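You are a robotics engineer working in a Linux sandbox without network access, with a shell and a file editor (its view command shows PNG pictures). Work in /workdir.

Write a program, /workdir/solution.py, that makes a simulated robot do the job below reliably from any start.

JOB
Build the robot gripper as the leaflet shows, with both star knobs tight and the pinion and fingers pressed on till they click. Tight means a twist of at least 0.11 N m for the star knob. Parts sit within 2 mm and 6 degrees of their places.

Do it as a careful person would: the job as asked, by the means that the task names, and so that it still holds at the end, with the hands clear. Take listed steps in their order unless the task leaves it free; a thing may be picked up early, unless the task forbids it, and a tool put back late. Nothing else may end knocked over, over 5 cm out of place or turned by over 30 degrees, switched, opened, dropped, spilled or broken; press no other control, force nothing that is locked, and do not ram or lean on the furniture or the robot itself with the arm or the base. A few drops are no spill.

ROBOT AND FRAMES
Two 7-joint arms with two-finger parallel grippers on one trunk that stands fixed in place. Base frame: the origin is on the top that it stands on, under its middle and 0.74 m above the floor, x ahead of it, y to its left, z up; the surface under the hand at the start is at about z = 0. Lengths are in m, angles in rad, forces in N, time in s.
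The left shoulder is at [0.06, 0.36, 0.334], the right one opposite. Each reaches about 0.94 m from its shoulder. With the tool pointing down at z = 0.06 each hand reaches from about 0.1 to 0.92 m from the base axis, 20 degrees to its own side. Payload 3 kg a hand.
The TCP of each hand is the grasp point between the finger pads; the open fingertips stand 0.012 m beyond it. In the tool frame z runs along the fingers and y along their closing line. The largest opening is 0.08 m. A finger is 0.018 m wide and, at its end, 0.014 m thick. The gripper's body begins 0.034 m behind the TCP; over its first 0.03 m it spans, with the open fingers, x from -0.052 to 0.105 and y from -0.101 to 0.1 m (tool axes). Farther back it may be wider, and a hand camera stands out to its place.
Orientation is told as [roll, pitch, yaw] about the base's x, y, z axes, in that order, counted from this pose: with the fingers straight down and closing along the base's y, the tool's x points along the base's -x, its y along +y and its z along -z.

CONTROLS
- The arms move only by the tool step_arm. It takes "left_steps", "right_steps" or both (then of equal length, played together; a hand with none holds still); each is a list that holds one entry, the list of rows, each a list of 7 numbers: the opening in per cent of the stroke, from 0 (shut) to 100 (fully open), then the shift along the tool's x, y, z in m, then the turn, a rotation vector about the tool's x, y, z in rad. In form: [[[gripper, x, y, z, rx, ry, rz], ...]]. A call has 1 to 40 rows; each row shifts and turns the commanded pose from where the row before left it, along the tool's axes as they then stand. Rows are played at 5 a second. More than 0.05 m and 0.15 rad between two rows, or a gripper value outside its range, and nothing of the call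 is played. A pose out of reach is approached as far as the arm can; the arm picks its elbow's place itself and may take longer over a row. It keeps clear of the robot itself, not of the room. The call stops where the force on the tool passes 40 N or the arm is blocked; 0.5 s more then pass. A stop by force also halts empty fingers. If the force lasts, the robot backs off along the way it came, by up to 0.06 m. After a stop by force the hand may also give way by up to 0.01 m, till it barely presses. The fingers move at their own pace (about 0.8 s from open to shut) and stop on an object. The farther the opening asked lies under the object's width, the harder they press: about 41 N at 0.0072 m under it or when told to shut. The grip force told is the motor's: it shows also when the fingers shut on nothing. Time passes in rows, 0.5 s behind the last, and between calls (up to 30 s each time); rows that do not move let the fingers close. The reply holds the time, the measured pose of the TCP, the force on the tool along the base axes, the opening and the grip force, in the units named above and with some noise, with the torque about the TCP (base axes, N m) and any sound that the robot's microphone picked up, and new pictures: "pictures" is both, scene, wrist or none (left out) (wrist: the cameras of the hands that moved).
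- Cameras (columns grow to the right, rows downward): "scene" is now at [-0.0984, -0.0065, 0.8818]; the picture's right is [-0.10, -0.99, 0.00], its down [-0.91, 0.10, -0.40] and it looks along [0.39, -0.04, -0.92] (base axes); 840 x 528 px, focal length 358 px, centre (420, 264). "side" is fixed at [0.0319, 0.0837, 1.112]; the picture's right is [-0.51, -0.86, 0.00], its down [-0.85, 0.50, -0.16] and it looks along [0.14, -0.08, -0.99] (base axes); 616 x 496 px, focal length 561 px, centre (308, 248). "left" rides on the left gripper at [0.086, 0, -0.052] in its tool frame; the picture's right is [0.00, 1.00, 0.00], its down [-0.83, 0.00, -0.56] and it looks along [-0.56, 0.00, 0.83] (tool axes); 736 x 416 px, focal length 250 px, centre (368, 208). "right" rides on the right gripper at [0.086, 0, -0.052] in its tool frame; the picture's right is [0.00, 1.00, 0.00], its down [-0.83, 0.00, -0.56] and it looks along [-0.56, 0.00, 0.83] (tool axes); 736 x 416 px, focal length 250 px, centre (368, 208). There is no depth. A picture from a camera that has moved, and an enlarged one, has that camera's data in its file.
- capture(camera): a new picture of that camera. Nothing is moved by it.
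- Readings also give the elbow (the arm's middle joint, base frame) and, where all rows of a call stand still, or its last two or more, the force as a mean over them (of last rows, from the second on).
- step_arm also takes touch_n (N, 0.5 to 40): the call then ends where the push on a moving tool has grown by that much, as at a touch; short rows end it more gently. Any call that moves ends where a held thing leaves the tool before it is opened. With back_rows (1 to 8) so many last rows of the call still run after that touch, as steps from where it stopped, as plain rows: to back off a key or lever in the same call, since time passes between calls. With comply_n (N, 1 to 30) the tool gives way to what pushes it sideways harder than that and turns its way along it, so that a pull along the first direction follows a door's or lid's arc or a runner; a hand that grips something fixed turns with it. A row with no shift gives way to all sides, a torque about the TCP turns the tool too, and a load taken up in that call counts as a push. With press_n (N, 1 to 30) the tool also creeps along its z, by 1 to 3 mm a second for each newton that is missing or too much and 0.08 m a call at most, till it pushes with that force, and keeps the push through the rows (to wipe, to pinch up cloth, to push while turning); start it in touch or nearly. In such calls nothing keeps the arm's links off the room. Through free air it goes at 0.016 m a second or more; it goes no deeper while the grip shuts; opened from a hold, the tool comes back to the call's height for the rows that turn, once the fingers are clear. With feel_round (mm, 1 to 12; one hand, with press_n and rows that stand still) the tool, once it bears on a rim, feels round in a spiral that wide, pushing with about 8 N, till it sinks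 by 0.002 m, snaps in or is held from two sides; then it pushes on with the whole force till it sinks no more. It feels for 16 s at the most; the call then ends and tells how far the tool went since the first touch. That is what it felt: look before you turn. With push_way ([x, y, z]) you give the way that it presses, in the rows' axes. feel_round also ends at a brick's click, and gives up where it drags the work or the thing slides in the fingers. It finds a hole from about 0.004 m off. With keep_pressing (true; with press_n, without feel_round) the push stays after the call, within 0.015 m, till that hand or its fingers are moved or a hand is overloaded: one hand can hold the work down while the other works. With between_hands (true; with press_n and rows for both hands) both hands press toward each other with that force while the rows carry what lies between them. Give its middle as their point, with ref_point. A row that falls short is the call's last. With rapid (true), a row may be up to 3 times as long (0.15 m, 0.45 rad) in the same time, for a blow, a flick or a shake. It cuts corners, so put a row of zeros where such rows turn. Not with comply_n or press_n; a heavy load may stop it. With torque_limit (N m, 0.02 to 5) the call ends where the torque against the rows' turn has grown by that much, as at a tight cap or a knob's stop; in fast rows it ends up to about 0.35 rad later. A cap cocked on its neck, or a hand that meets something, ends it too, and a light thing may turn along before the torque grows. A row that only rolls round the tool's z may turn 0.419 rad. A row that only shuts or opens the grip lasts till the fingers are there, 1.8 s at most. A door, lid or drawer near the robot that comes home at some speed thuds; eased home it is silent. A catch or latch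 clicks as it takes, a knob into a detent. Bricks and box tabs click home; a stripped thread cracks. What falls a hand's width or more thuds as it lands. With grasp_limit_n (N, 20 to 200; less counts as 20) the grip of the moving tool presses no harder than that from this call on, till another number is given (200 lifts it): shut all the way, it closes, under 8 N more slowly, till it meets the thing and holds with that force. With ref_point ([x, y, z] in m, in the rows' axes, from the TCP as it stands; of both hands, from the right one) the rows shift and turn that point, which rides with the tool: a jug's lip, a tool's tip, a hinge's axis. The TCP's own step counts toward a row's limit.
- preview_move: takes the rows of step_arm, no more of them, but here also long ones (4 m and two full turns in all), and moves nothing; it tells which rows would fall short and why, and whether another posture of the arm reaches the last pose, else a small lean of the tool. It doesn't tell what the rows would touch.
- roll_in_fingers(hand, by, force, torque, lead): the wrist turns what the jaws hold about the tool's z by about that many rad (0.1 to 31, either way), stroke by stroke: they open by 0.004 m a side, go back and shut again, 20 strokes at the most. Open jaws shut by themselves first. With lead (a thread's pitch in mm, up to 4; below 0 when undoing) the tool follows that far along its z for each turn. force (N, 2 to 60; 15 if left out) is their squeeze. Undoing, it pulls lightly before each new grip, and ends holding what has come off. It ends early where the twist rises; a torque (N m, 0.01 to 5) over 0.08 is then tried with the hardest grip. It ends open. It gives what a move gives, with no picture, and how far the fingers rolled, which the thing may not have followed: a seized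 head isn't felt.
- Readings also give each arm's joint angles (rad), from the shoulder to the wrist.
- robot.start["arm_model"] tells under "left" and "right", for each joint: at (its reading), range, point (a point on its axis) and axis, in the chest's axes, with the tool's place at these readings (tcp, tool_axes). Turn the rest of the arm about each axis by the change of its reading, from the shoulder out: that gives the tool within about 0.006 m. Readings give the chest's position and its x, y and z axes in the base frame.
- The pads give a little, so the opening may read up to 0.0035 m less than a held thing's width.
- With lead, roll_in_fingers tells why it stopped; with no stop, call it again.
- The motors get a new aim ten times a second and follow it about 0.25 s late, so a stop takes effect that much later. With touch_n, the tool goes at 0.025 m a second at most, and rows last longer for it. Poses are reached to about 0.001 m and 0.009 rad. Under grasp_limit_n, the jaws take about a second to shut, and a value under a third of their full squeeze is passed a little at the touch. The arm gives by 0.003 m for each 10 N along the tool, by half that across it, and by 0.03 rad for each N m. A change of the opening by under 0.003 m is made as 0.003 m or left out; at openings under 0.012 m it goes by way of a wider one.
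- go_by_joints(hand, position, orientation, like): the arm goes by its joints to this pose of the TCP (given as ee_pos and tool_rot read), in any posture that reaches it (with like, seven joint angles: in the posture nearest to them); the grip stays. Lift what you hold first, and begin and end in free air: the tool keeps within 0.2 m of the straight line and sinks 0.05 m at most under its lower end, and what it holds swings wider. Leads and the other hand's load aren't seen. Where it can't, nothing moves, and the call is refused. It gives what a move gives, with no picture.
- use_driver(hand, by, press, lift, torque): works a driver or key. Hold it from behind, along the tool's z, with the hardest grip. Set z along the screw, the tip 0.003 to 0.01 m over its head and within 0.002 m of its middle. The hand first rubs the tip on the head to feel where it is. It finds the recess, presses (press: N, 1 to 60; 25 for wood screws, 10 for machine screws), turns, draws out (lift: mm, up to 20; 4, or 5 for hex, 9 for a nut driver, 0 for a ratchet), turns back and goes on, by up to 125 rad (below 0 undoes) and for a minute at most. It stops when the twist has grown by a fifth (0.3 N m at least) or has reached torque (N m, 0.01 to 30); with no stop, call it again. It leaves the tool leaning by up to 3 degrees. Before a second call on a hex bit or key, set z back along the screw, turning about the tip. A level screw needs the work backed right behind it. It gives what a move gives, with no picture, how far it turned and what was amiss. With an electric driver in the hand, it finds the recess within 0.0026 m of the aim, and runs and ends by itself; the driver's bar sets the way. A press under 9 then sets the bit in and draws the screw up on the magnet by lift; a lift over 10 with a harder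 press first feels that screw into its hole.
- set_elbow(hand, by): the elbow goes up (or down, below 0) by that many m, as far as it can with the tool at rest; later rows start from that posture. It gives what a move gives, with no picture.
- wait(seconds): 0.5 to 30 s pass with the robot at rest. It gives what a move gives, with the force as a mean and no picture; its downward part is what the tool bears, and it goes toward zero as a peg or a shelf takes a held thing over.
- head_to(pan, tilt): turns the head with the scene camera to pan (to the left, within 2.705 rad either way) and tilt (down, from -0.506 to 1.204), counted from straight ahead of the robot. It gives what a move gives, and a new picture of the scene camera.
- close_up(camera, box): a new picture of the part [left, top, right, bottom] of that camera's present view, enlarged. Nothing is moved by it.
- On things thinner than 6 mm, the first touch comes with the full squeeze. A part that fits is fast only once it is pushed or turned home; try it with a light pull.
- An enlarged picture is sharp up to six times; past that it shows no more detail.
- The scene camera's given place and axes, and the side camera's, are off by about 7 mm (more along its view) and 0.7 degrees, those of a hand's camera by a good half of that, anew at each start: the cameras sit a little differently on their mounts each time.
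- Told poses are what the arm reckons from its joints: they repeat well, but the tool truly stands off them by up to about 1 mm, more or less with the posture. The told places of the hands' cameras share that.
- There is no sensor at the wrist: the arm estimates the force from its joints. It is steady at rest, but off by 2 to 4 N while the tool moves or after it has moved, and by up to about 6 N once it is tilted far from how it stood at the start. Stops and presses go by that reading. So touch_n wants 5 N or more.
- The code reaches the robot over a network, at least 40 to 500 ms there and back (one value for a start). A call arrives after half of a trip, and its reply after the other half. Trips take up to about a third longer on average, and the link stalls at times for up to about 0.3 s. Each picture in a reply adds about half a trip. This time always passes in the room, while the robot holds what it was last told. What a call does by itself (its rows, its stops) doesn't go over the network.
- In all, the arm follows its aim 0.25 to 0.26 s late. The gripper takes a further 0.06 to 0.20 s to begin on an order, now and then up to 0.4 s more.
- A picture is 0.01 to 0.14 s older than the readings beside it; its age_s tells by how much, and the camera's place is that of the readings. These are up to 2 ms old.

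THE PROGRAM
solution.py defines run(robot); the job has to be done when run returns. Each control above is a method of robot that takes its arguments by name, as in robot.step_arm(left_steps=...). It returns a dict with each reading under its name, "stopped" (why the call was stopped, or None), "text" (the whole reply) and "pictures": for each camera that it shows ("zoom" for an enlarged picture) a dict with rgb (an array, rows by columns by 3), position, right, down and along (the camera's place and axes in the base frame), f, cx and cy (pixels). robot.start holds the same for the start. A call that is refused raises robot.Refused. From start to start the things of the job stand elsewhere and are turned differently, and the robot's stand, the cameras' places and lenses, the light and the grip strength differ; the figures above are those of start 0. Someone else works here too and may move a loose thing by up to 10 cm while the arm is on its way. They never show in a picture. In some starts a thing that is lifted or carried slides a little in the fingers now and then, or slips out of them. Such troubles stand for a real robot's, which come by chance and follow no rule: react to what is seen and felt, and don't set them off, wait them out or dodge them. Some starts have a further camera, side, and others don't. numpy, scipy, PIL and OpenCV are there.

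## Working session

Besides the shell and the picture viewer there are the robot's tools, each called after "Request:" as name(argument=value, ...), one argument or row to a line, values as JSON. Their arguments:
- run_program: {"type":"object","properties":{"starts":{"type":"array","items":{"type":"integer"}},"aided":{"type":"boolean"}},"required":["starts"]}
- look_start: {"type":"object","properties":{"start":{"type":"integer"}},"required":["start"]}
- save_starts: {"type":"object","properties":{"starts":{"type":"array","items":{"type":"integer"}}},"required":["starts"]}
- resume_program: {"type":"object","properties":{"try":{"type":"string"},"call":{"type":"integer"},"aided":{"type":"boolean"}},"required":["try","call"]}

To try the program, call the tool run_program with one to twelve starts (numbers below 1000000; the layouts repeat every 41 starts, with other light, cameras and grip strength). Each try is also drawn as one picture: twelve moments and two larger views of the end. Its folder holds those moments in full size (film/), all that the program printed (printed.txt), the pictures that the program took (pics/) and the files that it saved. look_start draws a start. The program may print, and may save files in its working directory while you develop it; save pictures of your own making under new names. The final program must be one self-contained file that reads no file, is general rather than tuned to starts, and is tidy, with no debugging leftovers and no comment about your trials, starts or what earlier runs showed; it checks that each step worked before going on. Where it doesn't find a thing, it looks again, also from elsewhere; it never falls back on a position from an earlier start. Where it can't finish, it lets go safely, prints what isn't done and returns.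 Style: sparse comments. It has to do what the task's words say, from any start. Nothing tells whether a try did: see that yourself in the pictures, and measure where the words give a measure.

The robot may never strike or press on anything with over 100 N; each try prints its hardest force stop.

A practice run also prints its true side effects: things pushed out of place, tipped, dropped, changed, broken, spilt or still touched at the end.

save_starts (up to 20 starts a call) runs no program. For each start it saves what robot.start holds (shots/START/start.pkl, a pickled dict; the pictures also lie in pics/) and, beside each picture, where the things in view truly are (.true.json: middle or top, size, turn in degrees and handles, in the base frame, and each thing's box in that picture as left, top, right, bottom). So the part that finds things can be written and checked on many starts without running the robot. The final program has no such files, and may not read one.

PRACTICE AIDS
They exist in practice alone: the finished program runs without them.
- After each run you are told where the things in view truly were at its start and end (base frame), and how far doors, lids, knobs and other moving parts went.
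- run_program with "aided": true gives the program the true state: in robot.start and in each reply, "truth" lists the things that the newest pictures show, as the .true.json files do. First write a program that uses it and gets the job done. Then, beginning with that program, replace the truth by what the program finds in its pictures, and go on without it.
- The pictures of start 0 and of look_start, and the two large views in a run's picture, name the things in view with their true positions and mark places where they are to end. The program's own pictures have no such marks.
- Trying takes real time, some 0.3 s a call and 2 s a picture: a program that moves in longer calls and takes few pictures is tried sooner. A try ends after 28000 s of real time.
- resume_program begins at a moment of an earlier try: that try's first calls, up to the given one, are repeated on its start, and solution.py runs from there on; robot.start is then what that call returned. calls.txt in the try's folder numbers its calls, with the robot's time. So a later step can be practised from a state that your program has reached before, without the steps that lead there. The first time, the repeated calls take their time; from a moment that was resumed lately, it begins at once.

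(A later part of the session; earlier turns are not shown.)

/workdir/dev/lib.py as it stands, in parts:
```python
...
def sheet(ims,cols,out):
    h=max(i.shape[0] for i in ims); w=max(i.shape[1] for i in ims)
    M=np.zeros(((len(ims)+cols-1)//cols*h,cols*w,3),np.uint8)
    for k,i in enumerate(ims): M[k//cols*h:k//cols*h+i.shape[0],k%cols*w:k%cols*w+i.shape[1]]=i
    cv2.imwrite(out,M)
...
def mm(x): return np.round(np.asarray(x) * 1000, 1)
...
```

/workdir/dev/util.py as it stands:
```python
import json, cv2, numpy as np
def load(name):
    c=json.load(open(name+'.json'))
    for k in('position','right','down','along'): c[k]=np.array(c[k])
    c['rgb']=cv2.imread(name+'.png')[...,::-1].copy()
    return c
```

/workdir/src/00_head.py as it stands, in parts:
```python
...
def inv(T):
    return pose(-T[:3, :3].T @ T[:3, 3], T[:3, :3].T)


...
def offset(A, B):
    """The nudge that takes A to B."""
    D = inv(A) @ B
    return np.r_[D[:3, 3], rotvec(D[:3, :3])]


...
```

```bash
cd /workdir && ls runs/022_start9 | head -20; ls runs/022_start9 | wc -l; grep -v "   rows\|   swing" runs/022_start9/log.txt | cut -c1-220 | head -230
```

```text
calls.txt
film
film.png
log.txt
pics
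printed.txt
s0021_see_body.jpg
s0021_see_body.pkl
s0032_see_body.jpg
s0032_see_body.pkl
s0045_see_servo.jpg
s0045_see_servo.pkl
s0047_low_servo.jpg
s0047_low_servo.pkl
s0049_shut_servo.jpg
s0049_shut_servo.pkl
s0053_see_body.jpg
s0053_see_body.pkl
s0055_held_servo.jpg
s0055_held_servo.pkl
183
[0 t0] ## finding the kit
[8 t10]   refit carton 1.13 [ 6. -4. 50.]
[8 t10] bulky carton True 1.18 [ 0.432 -0.518] -3
[8 t10]   refit leaflet 0.84 [-2. -4.  0.]
[8 t10] bulky leaflet True 1.0 [ 0.498 -0.078] 1
[8 t10]   refit leaflet 0.86 [ -1.  -2. -10.]
[8 t10] bulky leaflet False 0.94 [0.459 0.711] -1
[8 t10]   seen body 0.69 [0.255 0.016 0.029] up [0. 0. 1.] -78
[8 t10]   seen cover 0.83 [ 0.394 -0.229  0.014] up [0. 0. 1.] 91
[9 t10]   seen servo 0.77 [ 0.245 -0.129  0.02 ] up [0. 0. 1.] -111
[9 t10]   seen pinion 0.44 [0.121 0.118 0.004] up [0. 0. 1.] 5
[9 t10]   seen rack 0.56 [0.367 0.166 0.018] up [0. 0. 1.] -16
[9 t10]   seen rack 0.51 [0.372 0.034 0.018] up [0. 0. 1.] 164
[9 t10]   seen spacer 0.69 [ 0.39  -0.132  0.009] up [0. 0. 1.] 0
[9 t10]   seen spacer 0.67 [ 0.182 -0.037  0.009] up [0. 0. 1.] 0
[9 t10]   seen knob 0.69 [ 0.301 -0.092  0.007] up [0. 0. 1.] -9
[9 t10]   seen knob 0.61 [0.283 0.22  0.007] up [0. 0. 1.] 21
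[9 t10]   seen finger 0.76 [ 0.366 -0.08   0.007] up [-0.994  0.    -0.113] 115
[9 t10]   seen tip 0.69 [0.447 0.02  0.014] up [0. 0. 1.] 101
[9 t10]   seen tip 0.63 [ 0.143 -0.134  0.014] up [0. 0. 1.] 76
[10 t10]   seen servo 0.77 [ 0.245 -0.129  0.02 ] up [0. 0. 1.] -111
[10 t10]   seen pinion 0.69 [0.121 0.118 0.004] up [-0. -0.  1.] -176
[10 t10]   seen knob 0.63 [0.283 0.22  0.007] up [0. 0. 1.] 20
[10 t10]   seen finger 0.78 [ 0.244 -0.243  0.007] up [-0.994  0.    -0.113] -155
[12 t10]   seen rack 0.57 [0.367 0.166 0.018] up [0. 0. 1.] -15
[17 t10]   seen spacer 0.57 [ 0.387 -0.619  0.006] up [0.998 0.065 0.   ] 7
[17 t10]   seen spacer 0.57 [ 0.387 -0.619  0.006] up [0.998 0.065 0.   ] 7
[17 t10]   seen spacer 0.51 [ 0.39  -0.625  0.006] up [0.998 0.065 0.   ] 5
[17 t10]   seen spacer 0.5 [ 0.389 -0.639  0.006] up [0.998 0.065 0.   ] 9
[17 t10]   seen spacer 0.42 [ 0.386 -0.592  0.006] up [0.998 0.065 0.   ] 162
[17 t10]   seen spacer 0.34 [ 0.381 -0.535  0.006] up [0.998 0.065 0.   ] 179
[21 t35] identify body left [np.float64(0.66), np.float64(0.48)] [-9.9 -3.1 -1.2] up [0. 0. 1.] z -2.5
[27 t45]   calibration view 0.62 [-0.2 -0.  -2.6 -2.   8.8  1.3]
[27 t45]   calibration view 0.64 [ 2.   0.3 -2.7  3.7  7.4  1.1]
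[27 t45]   calibration view 0.66 [ 3.4 -7.1 -2.4 -4.7 -9.4  1. ]
[27 t45]   calibration view 0.66 [ 1.5 -7.4 -2.1 -9.2 -7.6  0.8]
[27 t45]   mount [ 1.31 -0.69 -3.88  6.28 -8.44 -3.79] residual 0.103
[27 t45] site [0.243 0.011 0.031] -1.37 1.6628175680018376
[32 t57] identify body right [np.float64(0.72)] [ 5.3 -5.2 -1.4] up [0. 0. 1.] z -1.4
[38 t67]   calibration view 0.65 [ 0.   0.  -1.5  1.1 -2.2 -0.5]
[38 t67]   calibration view 0.66 [-2.7  3.2 -1.5  1.3 -0.5 -0.6]
[38 t67]   calibration view 0.71 [-14.3  -6.9  -1.3  -6.4   2.4  -0.5]
[38 t67]   calibration view 0.68 [-11.9  -9.9  -1.2  -7.1   1.1  -0.5]
[38 t67]   mount [ 6.03 -2.42 -3.55  4.1   1.46  1.23] residual 0.087
[38 t67] ## fitting a servo
[45 t83] identify servo left [np.float64(0.57), np.float64(0.49), np.float64(0.56)] [-7.5 -1.6  0.2] up [0. 0. 1.] z -0.4
[47 t88]   low 0.39 [ 0.  -0.4  0.   0.   0.   1. ] joint [ 0.1 -0.1  0.2  0.   0.   0.9]
[49 t90]   shut servo 0.0194 0.41 [ 0.1  0.   0.   0.   0.  -6.9] hold [ 0.3 -0.2  0.6 -1.   2.  -5.1]
[53 t94] identify body left [np.float64(0.64)] [-0.6 -1.2 -0.1] up [0. 0. 1.] z -0.1
[55 t98]   held servo 0.16 0.36 0.9 [ 2.5 -0.4 -2.5 -1.2 -5.9  0. ] w 0.0194
[55 t98] TROUBLE Trouble('the servo slid in the jaws') 
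[60 t110]   put servo [-0.2  0.9  0.4 -1.   2.   4.9] height -0.4 [-0.4 -0.5  3.2]
[64 t114] identify servo left [np.float64(0.48), np.float64(0.48)] [-1.5  0.3 -0.1] up [0. 0. 1.] z -0.1
[66 t119]   low 0.41 [ 0.5 -0.1  0.   0.   0.  -3.4] joint [ 0.2  0.1  0.1  0.   0.  -3.3]
[68 t121]   shut servo 0.0194 0.42 [ 0.2 -1.1  0.   0.   0.   2.8] hold [ 0.7 -1.1  0.6 -3.   1.   1.6]
[69 t123]       > step_arm {} stopped in row 3 (left hand): the held thing left the tool; the commanded pose is now the measured one
[69 t123] TROUBLE Lost('the servo slipped out of the left hand') 
[70 t124] search servo [0.438 0.261 0.   ]
[73 t128]   seen servo 0.55 [0.486 0.272 0.01 ] up [ 0. -1.  0.] -81
[75 t128]   shift servo 60 418 5 [np.float64(3.7), np.float64(3.7), np.float64(3.6), np.float64(3.9), np.float64(3.3)]
[78 t140] identify servo left [np.float64(0.49)] [ 2.1 -0.4 -0.1] up [ 0. -1.  0.] z 10.0
[80 t144]   low 0.31 [ 2.6  1.1  0.   0.   0.  14.7] joint [ 0.1  0.3 -0.1  0.   0.   2.6]
[82 t147]   shut servo 0.0534 0.37 [-0.2  0.   2.6  0.  30.2 -0. ] hold [-0.3 -0.7  2.4  3.9 26.1  1.8]
[84 t154]       > go_by_joints {'hand': 'left'} stopped (left hand): the held thing left the tool; the commanded pose is now the measured one
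[84 t154] TROUBLE Lost('the servo slipped out of the left hand') 
[85 t155] search servo [0.436 0.32  0.   ]
[88 t159]   seen servo 0.54 [0.429 0.337 0.01 ] up [ 0. -1.  0.] 49
[90 t159]   shift servo 60 403 5 [np.float64(4.5), np.float64(4.5), np.float64(4.1), np.float64(4.4), np.float64(4.3)]
[94 t172] identify servo left [np.float64(0.53), np.float64(0.52)] [-0.1  0.2 -0.5] up [ 0. -1.  0.] z 9.6
[96 t177]   low 0.28 [  0.8  -0.6   0.    0.    0.  -23.3] joint [ 0.1  0.1 -0.1  0.   0.  -4.4]
[98 t180]   shut servo 0.0534 0.41 [-1.7  0.   2.5  0.  -1.2  0. ] hold [-1.7 -0.5  2.   2.   4.2 -4.3]
[99 t181] REFUSED go_by_joints it found no way there; nothing moved
[99 t181] TROUBLE Trouble('go_by_joints was refused (it found no way there; nothing moved)') 
[104 t194]       > step_arm {'touch_n': 6} stopped in row 7 (left hand): the force on the tool changed by as much as was asked; the commanded pose now lies on the row's line, as far along as the tool got
[104 t194]   put servo [ 3.5  0.8 -2.6  3.9 -0.   7. ] height 4.4 [-0.5 -2.3  3.3]
[109 t202] identify servo left [np.float64(0.5), np.float64(0.5)] [-1.4  0.6  0.1] up [0. 0. 1.] z 0.1
[111 t207]   low 0.39 [ 0.3 -0.   0.   0.   0.   0.6] joint [ 0.2 -0.1  0.   0.   0.  -1.5]
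[113 t209]   shut servo 0.0194 0.32 [0.  1.  0.  0.  0.  0.8] hold [-0.4  0.6  1.  -2.  -4.   3.2]
[116 t215] identify body left [np.float64(0.65)] [ 0.1 -0.  -0. ] up [0. 0. 1.] z -0.2
[118 t218]   held servo 0.13 0.36 1.3 [ 3.5  0.4 -1.5 -0.7 12.8  5.9] w 0.0194
[118 t218] TROUBLE Trouble('the servo slid in the jaws') 
[123 t230]   put servo [-0.1 -0.   0.  -2.   2.  -1.6] height -0.0 [-1.6 -2.7  3.7]
[127 t234] identify servo left [np.float64(0.48), np.float64(0.48)] [ 0.6 -1.2  0. ] up [0. 0. 1.] z 0.0
[129 t238]   low 0.41 [ 0.1 -0.2  0.   0.   0.   1.5] joint [-0.1 -0.1 -0.2  0.   0.  -0.3]
[131 t240]   shut servo 0.0194 0.36 [ 0.1 -1.3  0.   0.   0.  27.7] hold [-0.2 -1.1  0.2 -0.  -2.  25.5]
[134 t245] identify body left [np.float64(0.63)] [-0.4 -0.1  0.1] up [0. 0. 1.] z -0.1
[136 t248]   held servo 0.21 0.37 1.3 [ 1.1 -0.2  0.6  0.9  6.3 11.3] w 0.0194
[137 t248]   low 0.68 [ 0.2  0.4  0.   0.   0.  -1.1] joint [ 0.1  0.2  0.1  0.   0.  -0.2]
[139 t253]       > step_arm {'touch_n': 12} stopped in row 6 (left hand): the force on the tool changed by as much as was asked; the commanded pose now lies on the row's line, as far along as the tool got
[139 t253]   in servo 0 0 [-1.4  0.3 23.9 -1.9  3.1 -0.7] [-2.  -1.1 -0.4]
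[141 t256]       > step_arm {'touch_n': 12} stopped in row 6 (left hand): the force on the tool changed by as much as was asked; the commanded pose now lies on the row's line, as far along as the tool got
[141 t256]   in servo 1.2 0 [ 2.5 -0.3 25.6 -2.1 -4.9  0.2] [-1.6 -1.8  1.8]
[143 t262]   in servo -1.2 0 [-1.8  0.   8.4  7.1  1.8 -1.8] [-0.4 -2.4 -0.3]
[146 t264] identify body left [np.float64(0.65)] [ 0.  -0.4 -0. ] up [0. 0. 1.] z -0.0
[146 t264]   member servo 0.4 [-0.1  0.  -0.1  0.   0.  -2.8]
[146 t264] ## fitting a pinion
[152 t278] identify pinion right [np.float64(0.68), np.float64(0.72)] [ 6.1  2.6 -0. ] up [0. 0. 1.] z -0.0
[154 t283]   low 0.74 [0.6 0.  0.  0.  0.  1.1] joint [ 0.1 -0.1 -0.2  0.   0.  -1.9]
[156 t285]   shut pinion 0.0252 0.73 [ 0.2 -0.2  0.   0.   0.   2.7] hold [-0.  -0.3  0.7  3.3 -1.4  4.6]
[159 t290] identify body right [np.float64(0.65)] [ 0.8  1.2 -0.2] up [0. 0. 1.] z -0.2
[161 t293]   held pinion 0.33 0.68 0.5 [ 0.2 -0.5  0.1 -0.7  5.   0.8] w 0.0252
[162 t293]   low 0.59 [ 0.1  0.1  0.   0.   0.  -0.5] joint [0.1 0.1 0.1 0.  0.  0. ]
[164 t299]       > step_arm {'touch_n': 8} stopped in row 12 (right hand): the force on the tool changed by as much as was asked; the commanded pose now lies on the row's line, as far along as the tool got
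[164 t299]   in pinion 0 0 [-0.6  0.2  6.  -0.6  2.9 -1.2] [-0.1  0.1  0.1]
[166 t304]       > step_arm {'touch_n': 8} stopped in row 11 (right hand): the force on the tool changed by as much as was asked; the commanded pose now lies on the row's line, as far along as the tool got
[166 t304]   in pinion 1.2 0 [ 1.2 -0.1  6.  -3.  -5.7 -3.2] [ 1.3 -0.1  2. ]
[168 t307]       > step_arm {'touch_n': 8} stopped in row 8 (right hand): the force on the tool changed by as much as was asked; the commanded pose now lies on the row's line, as far along as the tool got
[168 t307]   in pinion -1.2 0 [-0.7  0.4  6.1  6.9  1.4  5.8] [ 1.9 -0.9  0.2]
[170 t312]       > step_arm {'touch_n': 8} stopped in row 14 (right hand): the force on the tool changed by as much as was asked; the commanded pose now lies on the row's line, as far along as the tool got
[170 t312]   in pinion 0 1.2 [ 0.3 -1.8  2.7 -2.7  3.6 -3.2] [1.8 0.6 0.9]
[171 t315]   press pinion 14 53.0 [-0.4 -3.  14. ] 0.0252
[172 t318]       > step_arm {'press_n': 22} heard: snap
[172 t318]   press pinion 22 49.2 [-0.4 -4.6 20.5] 0.0252
[175 t321] identify body right [np.float64(0.63)] [-0.8 -0.2  0.1] up [0. 0. 1.] z -0.0
[175 t321]   member pinion 0.54 [-0.4  0.3  2.   0.   0.  -7.4]
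[175 t321] ## fitting a rack
[178 t326] identify rack right [np.float64(0.7), np.float64(0.62)] [-1.4 -5.   0.2] up [0. 0. 1.] z -0.3
[179 t326]   refit leaflet 0.06 [ -8.   4. -20.]
[181 t331]   low 0.54 [-0.2  0.1  0.   0.   0.  -0.8] joint [ 0.1  0.   0.2  0.   0.  -1.2]
[183 t333]   shut rack 0.0064 0.42 [-0.8 -0.2  0.   0.   0.  21.7] hold [-0.4 -0.2  0.  -2.   0.  17.9]
[186 t338] identify body right [np.float64(0.62)] [ 0.1  0.  -0.4] up [0. 0. 1.] z -0.4
[188 t342]   held rack 0.21 0.54 1.1 [ 0.   0.1 -0.2  0.5 30.6 20.7] w 0.0064
[188 t342] TROUBLE Trouble('the rack slid in the jaws') 
[193 t354]   put rack [-0.2 -0.3 -0.1 -2.  -9.   1.9] height 0.1 [ 0.9 -1.2  4.3]
[197 t358] identify rack right [np.float64(0.69), np.float64(0.61)] [-1.6 -0.2 -0.3] up [0. 0. 1.] z -0.3
[198 t358]   refit leaflet 0.16 [ 0.  4. 10.]
[200 t363]   low 0.57 [ 0.1 -0.1  0.   0.   0.   1. ] joint [ 0.1  0.1 -0.1  0.   0.   1.2]
[202 t365]   shut rack 0.0064 0.57 [ 0.1  0.1  0.   0.   0.  -0.4] hold [-0.2  0.2 -0.   0.   0.   1.9]
[203 t367]       > step_arm {} stopped in row 3 (right hand): the held thing left the tool; the commanded pose is now the measured one
[203 t367] TROUBLE Lost('the rack slipped out of the right hand') 
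[204 t369] search rack [0.377 0.19  0.   ]
[207 t372]   seen rack 0.45 [0.354 0.232 0.007] up [0. 1. 0.] -103
[208 t372]   seen rack 0.47 [0.354 0.232 0.007] up [0. 1. 0.] -103
[209 t372]   seen rack 0.49 [0.355 0.232 0.007] up [0. 1. 0.] -103
[212 t382] identify rack right [np.float64(0.54), np.float64(0.6)] [-2.1  0.7  0.2] up [0. 0. 1.] z -0.3
[214 t386]   low 0.54 [ 0.1 -0.2  0.   0.   0.   0.2] joint [-0.  -0.1  0.1  0.   0.   1.4]
[216 t388]   shut rack 0.0064 0.49 [-0.6 -0.   0.   0.   0.   4.1] hold [-0.3 -0.1  0.2  2.  -0.  10.3]
[219 t394] identify body right [np.float64(0.6)] [-0.   0.  -0.1] up [0. 0. 1.] z -0.5
[221 t398]   held rack 0.25 0.52 0.6 [ 0.8 -0.3 -0.1 -0.4 -3.   5.1] w 0.0064
[222 t398]   low 0.56 [ 0.3  0.2  0.   0.   0.  -0.9] joint [ 0.1 -0.1  0.4  0.   0.  -0.3]
[224 t405]   in rack 0 0 [-0.3  0.  -0.1  0.   2.  -4.9] [ 0.  -1.4  3.1]
[227 t408] identify body right [np.float64(0.65)] [-0.1  0.  -0.2] up [0. 0. 1.] z -0.3
[227 t408]   member rack 0.58 [ 2.5  0.   3.3  0.   0.  -4.1]
[230 t412] identify body right [np.float64(0.62)] [-0.   0.1  0.1] up [0. 0. 1.] z -0.2
[230 t412]   member rack 0.54 [0.8 0.3 1.5 0.  0.  0.2]
[230 t412] ## fitting a rack
[230 t412]   shift rack 74 539 3 [np.float64(4.0), np.float64(4.6), np.float64(4.6), np.float64(4.6), np.float64(5.0)]
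[233 t423] identify rack right [np.float64(0.34), np.float64(0.59)] [-0.   0.9 -0.6] up [0. 1. 0.] z 4.5
[235 t428]   low 0.38 [-2.2 -1.1  0.   0.   0.  -0.6] joint [ 0.  -0.3 -0.5  0.   0.   7.3]
[237 t430]   shut rack 0.011 0.56 [  0.3   0.    0.3   0.  -11.2  -0. ] hold [ 0.2 -0.2  0.5  1.4 -1.6  1.8]
[243 t445]       > step_arm {'touch_n': 6} stopped in row 11 (right hand): the force on the tool changed by as much as was asked; the commanded pose now lies on the row's line, as far along as the tool got
[243 t445]   put rack [ 0.2  0.5 -0.5  0.8 -1.4  1.8] height 0.4 [ 2.1 -0.9  0.9]
[249 t457] identify rack right [np.float64(0.68), np.float64(0.62)] [ 1.7 -2.  -0.2] up [0. 0. 1.] z -0.2
[251 t461]   low 0.57 [ 0.1 -0.3  0.   0.   0.   1. ] joint [-0.  -0.2 -0.1  0.   0.   0.3]
[253 t463]   shut rack 0.0064 0.53 [ 0.  0.  0.  0.  0. -3.] hold [ 0.2  0.5 -0.   2.   3.  -7. ]
[256 t469] identify body right [np.float64(0.57)] [0.1 0.  0.1] up [0. 0. 1.] z -0.1
[258 t473]   held rack 0.14 0.57 0.6 [-0.  -0.6 -0.1  0.1 14.9 -1.4] w 0.0064
[259 t473]   low 0.51 [ 0.1  0.2  0.   0.   0.  -0.3] joint [ 0.1  0.1  0.   0.   0.  -0.2]
[261 t480]   in rack 0 0 [ 0.6  0.6 -0.3  0.  -1.  -1.4] [ 1.4 -0.3  0.9]
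[264 t483] identify body right [np.float64(0.55)] [-0.3 -0.2  0. ] up [0. 0. 1.] z -0.1
[264 t483]   member rack 0.58 [-1.6  0.2  2.   0.   0.   8.1]
[264 t483] ## fitting a spacer
[270 t495] identify spacer left [np.float64(0.76), np.float64(0.75), np.float64(0.2)] [-0.4  2.6 -0. ] up [0. 0. 1.] z -0.5
[272 t500]   low 0.79 [-0.2 -0.1  0.   0.   0.   0. ] joint [0.1 0.2 0.3 0.  0.  0. ]
[274 t501]   shut spacer 0.0113 0.7 [1. 0. 0. 0. 0. 0.] hold [ 1.   0.2  0.9  0.  -2.  -0.2]
[277 t505] identify body left [np.float64(0.57)] [-0.7 -1.1  0. ] up [0. 0. 1.] z -0.1
[279 t509]   held spacer 0.28 0.48 0.8 [ 1.9 -0.7 -1.1  0.1 11.5  0.2] w 0.0113
[279 t509] TROUBLE Trouble('the spacer slid in the jaws') 
[284 t520]   put spacer [-0.1  0.3  0.8 -2.  -0.   1.4] height -0.8 [-0.9 -0.7  2.5]
[288 t524] identify spacer left [np.float64(0.91), np.float64(0.91)] [-0.4  1.  -0. ] up [0. 0. 1.] z -0.0
[289 t524]   refit leaflet 0.5 [ -4.   4. -30.]
[291 t529]   low 0.82 [-0.2  0.6  0.   0.   0.   0. ] joint [-0.1 -0.4 -0.6  0.   0.   0. ]
[293 t531]   shut spacer 0.0113 0.79 [-0.  -0.8  0.   0.   0.   0. ] hold [ 0.4 -0.9 -0.3 -2.  -2.   1.2]
[296 t535] identify body left [np.float64(0.56)] [-0.1 -0.1  0.1] up [0. 0. 1.] z 0.1
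[298 t539]   held spacer 0.34 0.82 0.3 [ 0.6  0.  -0.9 -0.   8.7 -0. ] w 0.0113
[299 t539]   low 0.48 [0.  0.1 0.  0.  0.  0.8] joint [ 0.  -0.  -0.   0.   0.   0.3]
[301 t547]   in spacer 0 0 [ 0.5  0.3  0.2 -4.   2.  -3.9] [-0.6 -2.7  2. ]
[304 t550] identify body left [np.float64(0.57)] [ 0.2 -0.1 -0.2] up [0. 0. 1.] z -0.1
[304 t550]   member spacer 0.75 [ 0.3  0.1 -0.3  0.   0.   0. ]
[304 t550] ## fitting a spacer
[310 t563] identify spacer right [np.float64(0.8), np.float64(0.8)] [-2.2 -2.   0.4] up [0. 0. 1.] z -0.0
[311 t563]   refit leaflet 0.54 [ 2.  0. 10.]
[313 t568]   low 0.75 [ 0.  -0.3  0.   0.   0.   0. ] joint [ 0.   0.2 -0.3  0.   0.   0. ]
[315 t570]   shut spacer 0.011 0.68 [ 0. -0.  0.  0.  0.  0.] hold [-0.3  0.4  0.1  0.   0.   3.8]
[318 t574] identify body right [np.float64(0.6)] [ 0.7  1.5 -0.3] up [0. 0. 1.] z -0.4
[320 t580]   held spacer 0.52 0.72 0.2 [ 0.6 -0.  -0.3 -0.3  5.9  0. ] w 0.011
[321 t580]   low 0.49 [-0.1 -0.1  0.   0.   0.   2.8] joint [-0.1 -0.  -0.1  0.   0.   1. ]
[323 t588]   in spacer 0 0 [ 0.2  0.5  0.3 -3.  -3.  -4.2] [0.6 0.3 1.4]
[326 t591] identify body right [np.float64(0.6)] [-0.1  0.  -0.1] up [0. 0. 1.] z -0.5
[326 t591]   member spacer 0.67 [ 0.1  0.1 -0.1  0.   0.   0. ]
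[326 t591] ## fitting a cover
[326 t591]   shift cover 50 0 0 []
[329 t596] identify cover right [np.float64(0.66), np.float64(0.64)] [-1.1 -0.  -1.1] up [0. 0. 1.] z 10.8
[330 t596]   refit leaflet 0.76 [-2. -4.  0.]
[330 t596]   shift cover 50 0 0 []
[330 t596]   shift finger 196 0 0 []
[330 t596]   shift finger 196 0 0 []
[330 t596] TROUBLE Trouble('no hand gets to the cover') 
[331 t596]   refit leaflet 0.78 [0. 0. 0.]
[331 t596]   shift cover 50 0 0 []
[331 t596]   shift finger 196 0 0 []
[331 t596]   shift finger 196 0 0 []
[331 t596] TROUBLE Trouble('no hand gets to the cover') 
[332 t596]   refit leaflet 0.78 [0. 0. 0.]
[332 t596]   shift cover 50 0 0 []
[332 t596]   shift finger 196 0 0 []
[332 t596]   shift finger 196 0 0 []
[332 t596] TROUBLE Trouble('no hand gets to the cover') 
[333 t596]   refit leaflet 0.78 [0. 0. 0.]
[333 t596]   shift cover 50 0 0 []
[333 t596]   shift finger 196 0 0 []
[333 t596]   shift finger 196 0 0 []
[333 t596] TROUBLE Trouble('no hand gets to the cover') 
[334 t596]   refit leaflet 0.78 [0. 0. 0.]
[334 t596]   shift cover 50 0 0 []
[334 t596]   shift finger 196 0 0 []
[334 t596]   shift finger 196 0 0 []
[334 t596] TROUBLE Trouble('no hand gets to the cover') 
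[335 t596]   refit leaflet 0.76 [0. 0. 0.]
[335 t596]   shift cover 50 0 0 []
[335 t596]   shift finger 196 0 0 []
[335 t596]   shift finger 196 0 0 []
[335 t596] TROUBLE Trouble('no hand gets to the cover') 
[336 t596]   refit leaflet 0.78 [0. 0. 0.]
[336 t596]   shift cover 50 0 0 []
[336 t596]   shift finger 196 0 0 []
[336 t596]   shift finger 196 0 0 []
[336 t596] TROUBLE Trouble('no hand gets to the cover') 
[337 t596]   refit leaflet 0.76 [0. 0. 0.]
[337 t596]   shift cover 50 0 0 []
```

View /workdir/runs/022_start9/film.png

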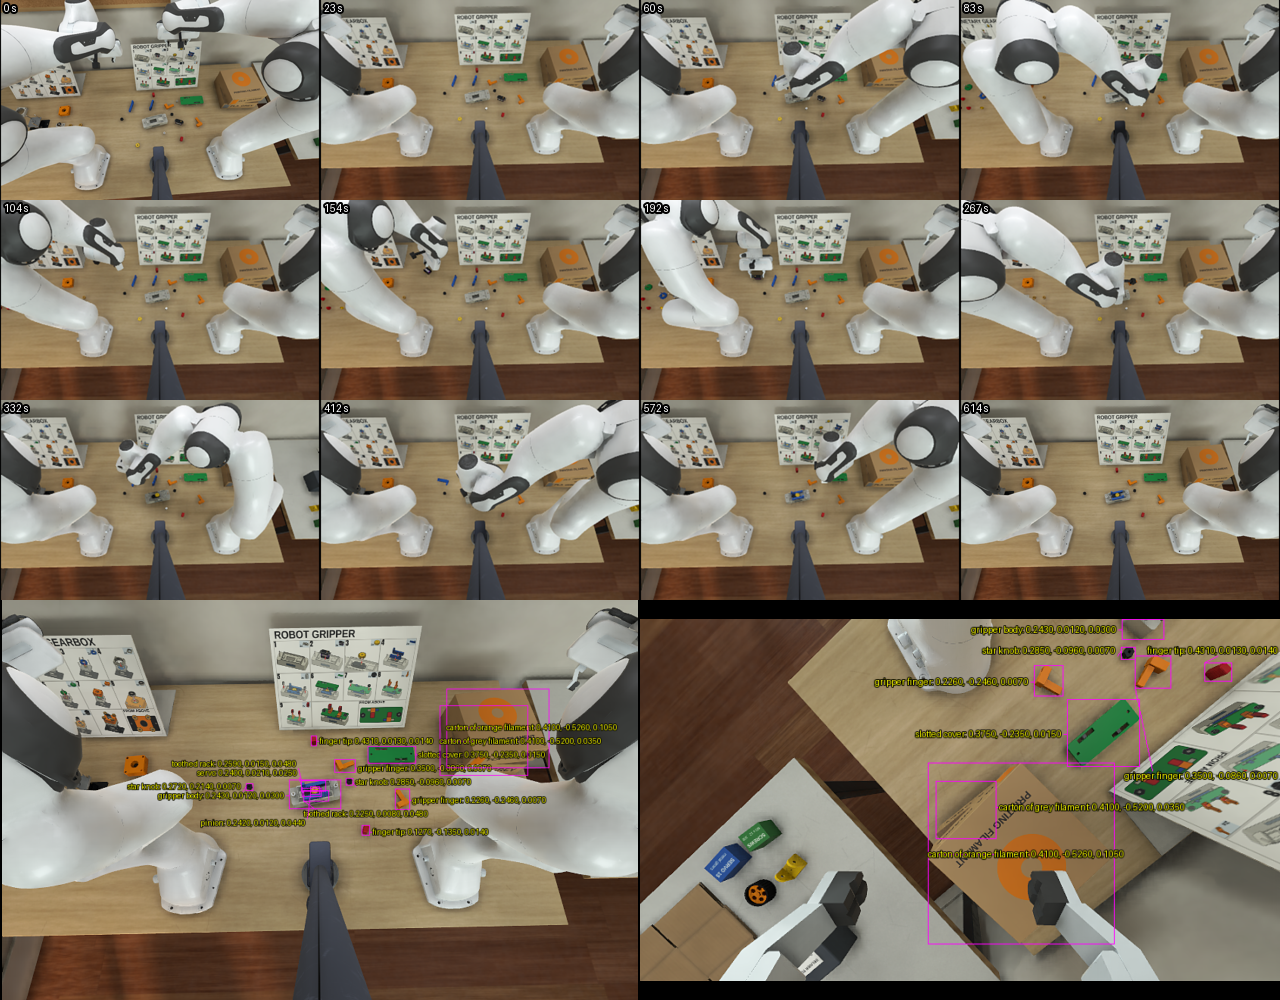

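```bash
cd /workdir && cat montage.py | head -30; python - <<'E'
import sys; sys.path.insert(0,'dev')
from lib import *
d='runs/022_start9/'
fs=['s0049_shut_servo','s0055_held_servo','s0113_shut_servo','s0118_held_servo','s0183_shut_rack','s0188_held_rack','s0274_shut_spacer','s0279_held_spacer']
sheet([cv2.imread(d+f+'.jpg') for f in fs],2,'v/a.jpg')
E
```

```text
import cv2, numpy as np, sys
def mont(files, out, cols, scale=1.0, crop=None):
    ims=[]
    for f in files:
        im=cv2.imread(f)
        if crop: im=im[crop[1]:crop[3],crop[0]:crop[2]]
        im=cv2.resize(im,None,fx=scale,fy=scale,interpolation=cv2.INTER_AREA if scale<1 else cv2.INTER_CUBIC)
        cv2.putText(im,f[-28:],(3,14),0,0.45,(0,255,255),1)
        ims.append(im)
    h=max(i.shape[0] for i in ims); w=max(i.shape[1] for i in ims)
    rows=(len(ims)+cols-1)//cols
    M=np.zeros((rows*h,cols*w,3),np.uint8)
    for k,i in enumerate(ims):
        M[k//cols*h:k//cols*h+i.shape[0],k%cols*w:k%cols*w+i.shape[1]]=i
    cv2.imwrite(out,M)
if __name__=='__main__':
    mont(sys.argv[4:],sys.argv[1],int(sys.argv[2]),float(sys.argv[3]))
```

View /workdir/v/a.jpg

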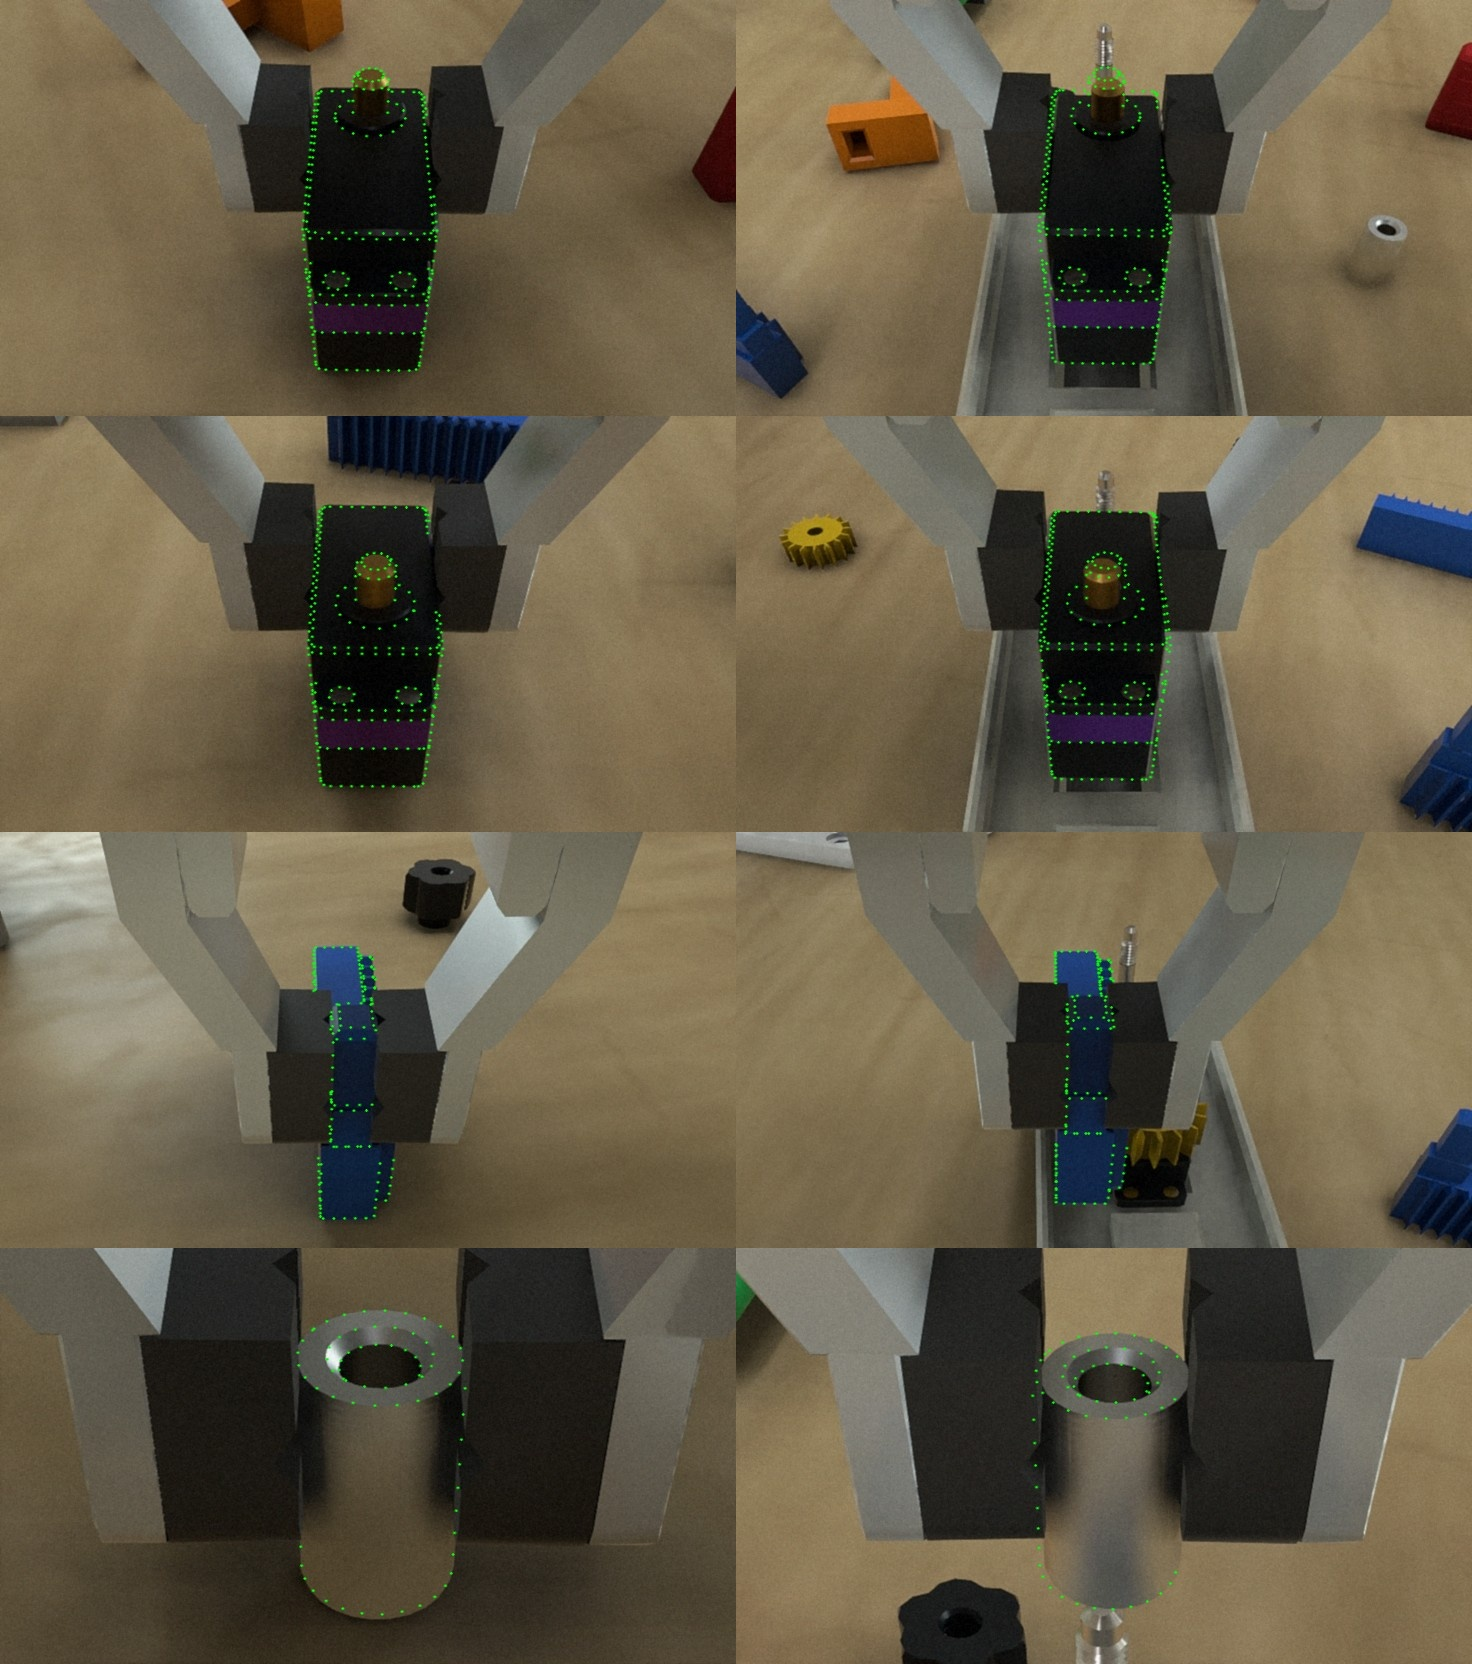

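```bash
cd /workdir && python - <<'E'
import sys; sys.path.insert(0,'dev')
from lib import *
ref={}
for f in sorted(glob.glob('runs/022_start9/s0*.pkl'))[:48]:
    d=pickle.load(open(f,'rb'))
    C=inv(d['tool'])@d['told']
    r=ref.setdefault(0,C)
    print(f[-22:], mm(offset(r,C)), 'tcp in cam', mm(inv(C)[:3,3]))
E
grep -n "rows" runs/022_start9/log.txt | sed -n 8,22p | cut -c1-200; cat runs/022_start9/pics/$(ls runs/022_start9/pics | grep zoom | grep -v true | grep json | sed -n 20p)
```

```text
rt9/s0021_see_body.pkl [0. 0. 0. 0. 0. 0.] tcp in cam [ 0.5 43.6 91.1]
rt9/s0032_see_body.pkl [ 0.2  1.6 -0.4  0.8  1.5 -1.8] tcp in cam [ 0.1 42.1 91.5]
t9/s0045_see_servo.pkl [ 0.2  1.4  1.4 -4.8 -0.3 -1.1] tcp in cam [ 0.3 41.7 89.8]
t9/s0047_low_servo.pkl [ 0.1  1.6  1.4 -3.7 -0.  -2.4] tcp in cam [ 0.3 41.6 89.9]
9/s0049_shut_servo.pkl [ 0.2  1.6  1.3 -3.8 -0.1 -2.6] tcp in cam [ 0.2 41.7 89.9]
rt9/s0053_see_body.pkl [ 0.   1.5  1.1 -3.9 -1.5  0. ] tcp in cam [ 0.6 41.7 90.2]
9/s0055_held_servo.pkl [-0.4  1.3  1.  -3.4 -1.7 -2.8] tcp in cam [ 0.9 42.  90.2]
t9/s0064_see_servo.pkl [-0.8  0.9  1.  -4.  -0.9 -2.1] tcp in cam [ 1.3 42.3 90.2]
t9/s0066_low_servo.pkl [-0.6  0.9  0.8 -3.3 -0.8 -1.1] tcp in cam [ 1.2 42.3 90.4]
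9/s0068_shut_servo.pkl [-0.6  1.1  0.8 -3.5 -0.6 -1. ] tcp in cam [ 1.1 42.2 90.4]
t9/s0078_see_servo.pkl [ 1.6  0.6  0.5 -3.3 -0.  -1.8] tcp in cam [-1.1 42.7 90.7]
t9/s0080_low_servo.pkl [ 1.6  0.5  0.7 -4.3  0.2 -1.2] tcp in cam [-1.2 42.7 90.5]
9/s0082_shut_servo.pkl [ 1.5  0.2  0.7 -4.6  0.5 -0.7] tcp in cam [-1.1 42.9 90.5]
t9/s0094_see_servo.pkl [-0.7  0.1  0.3 -1.9 -1.1 -3. ] tcp in cam [ 1.3 43.2 90.9]
t9/s0096_low_servo.pkl [-0.7 -0.1  0.2 -3.   0.4 -2.2] tcp in cam [ 1.1 43.4 91. ]
9/s0098_shut_servo.pkl [-0.6  0.   0.3 -1.6  0.5 -1.8] tcp in cam [ 1.1 43.4 90.9]
t9/s0109_see_servo.pkl [-0.2  1.3  0.8 -4.1 -0.2 -3.2] tcp in cam [ 0.6 41.9 90.4]
t9/s0111_low_servo.pkl [ 0.1  1.6  1.  -3.9  0.2 -2. ] tcp in cam [ 0.3 41.6 90.2]
9/s0113_shut_servo.pkl [-0.2  1.5  1.4 -3.2 -0.1 -1.4] tcp in cam [ 0.6 41.7 89.8]
rt9/s0116_see_body.pkl [ 1.3 -0.8  0.  -2.9  0.6  0.1] tcp in cam [-0.8 44.1 91.1]
9/s0118_held_servo.pkl [ 0.7 -0.5 -0.4 -4.2  1.3 -0.3] tcp in cam [-0.3 43.7 91.6]
t9/s0127_see_servo.pkl [ 1.5  0.8  0.8 -4.9 -0.2 -1.5] tcp in cam [-1.  42.3 90.4]
t9/s0129_low_servo.pkl [ 1.4  1.1  0.8 -4.6  0.5 -1.7] tcp in cam [-1.  42.  90.5]
9/s0131_shut_servo.pkl [ 1.4  1.   0.7 -4.2  0.3 -1.8] tcp in cam [-1.  42.2 90.5]
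rt9/s0134_see_body.pkl [ 1.2 -0.3 -0.2 -3.4  2.3 -1.3] tcp in cam [-0.9 43.6 91.4]
9/s0136_held_servo.pkl [ 1.2 -0.4 -0.  -3.9  1.6 -1. ] tcp in cam [-0.9 43.6 91.3]
9/s0137_near_servo.pkl [ 1.2 -0.3 -0.1 -3.9  1.6 -1.1] tcp in cam [-0.9 43.5 91.4]
s0146_member_servo.pkl [ 1.5 -0.5 -0.4 -3.2  0.7 -0.4] tcp in cam [-1.1 43.8 91.6]
rt9/s0146_see_body.pkl [ 1.5 -0.5 -0.4 -3.2  0.7 -0.4] tcp in cam [-1.1 43.8 91.6]
9/s0152_see_pinion.pkl [ 0.9  1.1  0.  -7.3 -2.9  0.6] tcp in cam [-0.1 41.7 91.3]
9/s0154_low_pinion.pkl [ 0.5  1.  -0.5 -4.8  1.5 -1.8] tcp in cam [-0.2 42.1 91.8]
/s0156_shut_pinion.pkl [ 0.7  1.  -0.5 -4.7  0.7 -2.3] tcp in cam [-0.4 42.2 91.8]
rt9/s0159_see_body.pkl [ 0.2  0.9 -0.3 -3.2  2.2 -2.1] tcp in cam [ 0.  42.4 91.5]
/s0161_held_pinion.pkl [ 0.1  0.8 -0.7 -3.8  3.  -1. ] tcp in cam [ 0.1 42.4 91.9]
/s0162_near_pinion.pkl [-0.   0.9 -0.8 -3.8  3.  -1. ] tcp in cam [ 0.2 42.4 92. ]
0175_member_pinion.pkl [ 0.3  1.1 -0.4 -2.6  1.7 -0.2] tcp in cam [ 0.1 42.2 91.5]
rt9/s0175_see_body.pkl [ 0.3  1.1 -0.4 -2.6  1.7 -0.2] tcp in cam [ 0.1 42.2 91.5]
rt9/s0178_see_rack.pkl [ 0.6  1.2 -0.8 -2.5 -0.6 -1.2] tcp in cam [-0.1 42.1 92. ]
rt9/s0181_low_rack.pkl [ 0.6  0.9 -0.5 -4.3  1.  -1.4] tcp in cam [-0.2 42.3 91.7]
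t9/s0183_shut_rack.pkl [ 0.3  0.5 -0.6 -5.5  2.  -0.8] tcp in cam [ 0.  42.5 91.9]
rt9/s0186_see_body.pkl [ 0.2  0.6 -0.6 -4.   2.4  0.2] tcp in cam [ 0.1 42.6 91.8]
t9/s0188_held_rack.pkl [ 0.2  0.9 -0.8 -3.7  2.1  0.9] tcp in cam [ 0.1 42.3 92. ]
rt9/s0197_see_rack.pkl [ 0.2  0.9 -0.5 -3.9  1.9 -0.8] tcp in cam [ 0.2 42.3 91.7]
rt9/s0200_low_rack.pkl [ 0.1  0.7 -0.3 -2.4  2.  -1.6] tcp in cam [ 0.2 42.6 91.5]
t9/s0202_shut_rack.pkl [ 0.2  0.8 -0.3 -2.6  1.9 -1.6] tcp in cam [ 0.1 42.5 91.5]
rt9/s0212_see_rack.pkl [ 0.2  1.2 -0.4 -2.1  0.9 -3. ] tcp in cam [ 0.1 42.2 91.5]
rt9/s0214_low_rack.pkl [ 0.1  1.4 -0.3 -1.7 -0.4 -2.4] tcp in cam [ 0.4 42.  91.4]
t9/s0216_shut_rack.pkl [ 0.3  1.7 -0.2 -1.8 -0.2 -2.5] tcp in cam [ 0.1 41.7 91.3]
81:[56 t100]    rows 3 miss [ 0.3 -0.8  0.3  0.   0.   0. ] F [-1.4 -1.5 -0.8] w 0.0194
83:[59 t107]    rows 12 miss [ 0.1  0.3 -0.6 -3.   4.   4.9] F [-0.7 -0.4 -0.1] w 0.0194
84:[60 t110]    rows 11 miss [-0.2  0.9 -1.6 -1.   2.   4.9] F [-0.4 -0.5  3.2] w 0.0194
86:[61 t112]    rows 2 miss [ 0.4 -0.7  1.4 -1.  -2.  -7. ] F [-1.3 -1.8  0.9] w 0.0325
87:[62 t113]    rows 3 miss [ 0.2 -0.3  0.4  0.   0.   0. ] F [-1.1 -2.4 -1.2] w 0.0325
90:[65 t119]    rows 13 miss [ 0.3  0.2  0.5 -3.  -1.   2.1] F [-0.9 -0.3 -0.2] w 0.0325
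92:[67 t121]    rows 2 miss [ 0.5  0.1  0.4 -3.  -1.   2.1] F [-0.8 -0.1 -0.2] w 0.0194
95:[69 t123]    rows 3 miss [ 0.5 -0.4  0.8 -3.  -1.   2.1] F [-1.2 -1.9  0.3] w 0.0
97:[70 t124]    rows 2 miss [-0.1 -0.1  0.2  0.   0.   0. ] F [-1.3 -1.9  0.2] w 0.0081
100:[72 t128]    rows 2 miss [ 0.4  0.2 -0.   0.  -2.   3.8] F [-0.7 -1.7 -0.2] w 0.08
103:[76 t136]    rows 2 miss [ 0.4  0.2 -0.   0.  -2.   3.8] F [-0.8 -1.8 -0.2] w 0.0661
106:[79 t144]    rows 13 miss [ 0.8 -0.3  0.7 -0.7 -4.   2.2] F [-1.1 -1.4  2.7] w 0.0661
108:[81 t147]    rows 2 miss [ 0.7 -0.2  0.5 -0.7 -4.   2.2] F [-1.  -1.6  2.7] w 0.0534
110:[83 t149]    rows 3 miss [ 0.1  0.2  0.3 -0.7 -2.   2.2] F [-0.8 -2.   1.3] w 0.0534
114:[85 t155]    rows 2 miss [ 0.  -0.1  0.   2.3 -1.   2.5] F [-0.9 -1.   0.3] w 0.0119
{"position": [0.2593, -0.0548, 0.0877], "right": [0.9284, -0.3716, 0.0002], "down": [-0.3069, -0.7665, 0.5642], "along": [-0.2096, -0.5238, -0.8257], "f": 588.7, "cx": 370.4, "cy": 14.6, "age_s": 0.026}
```

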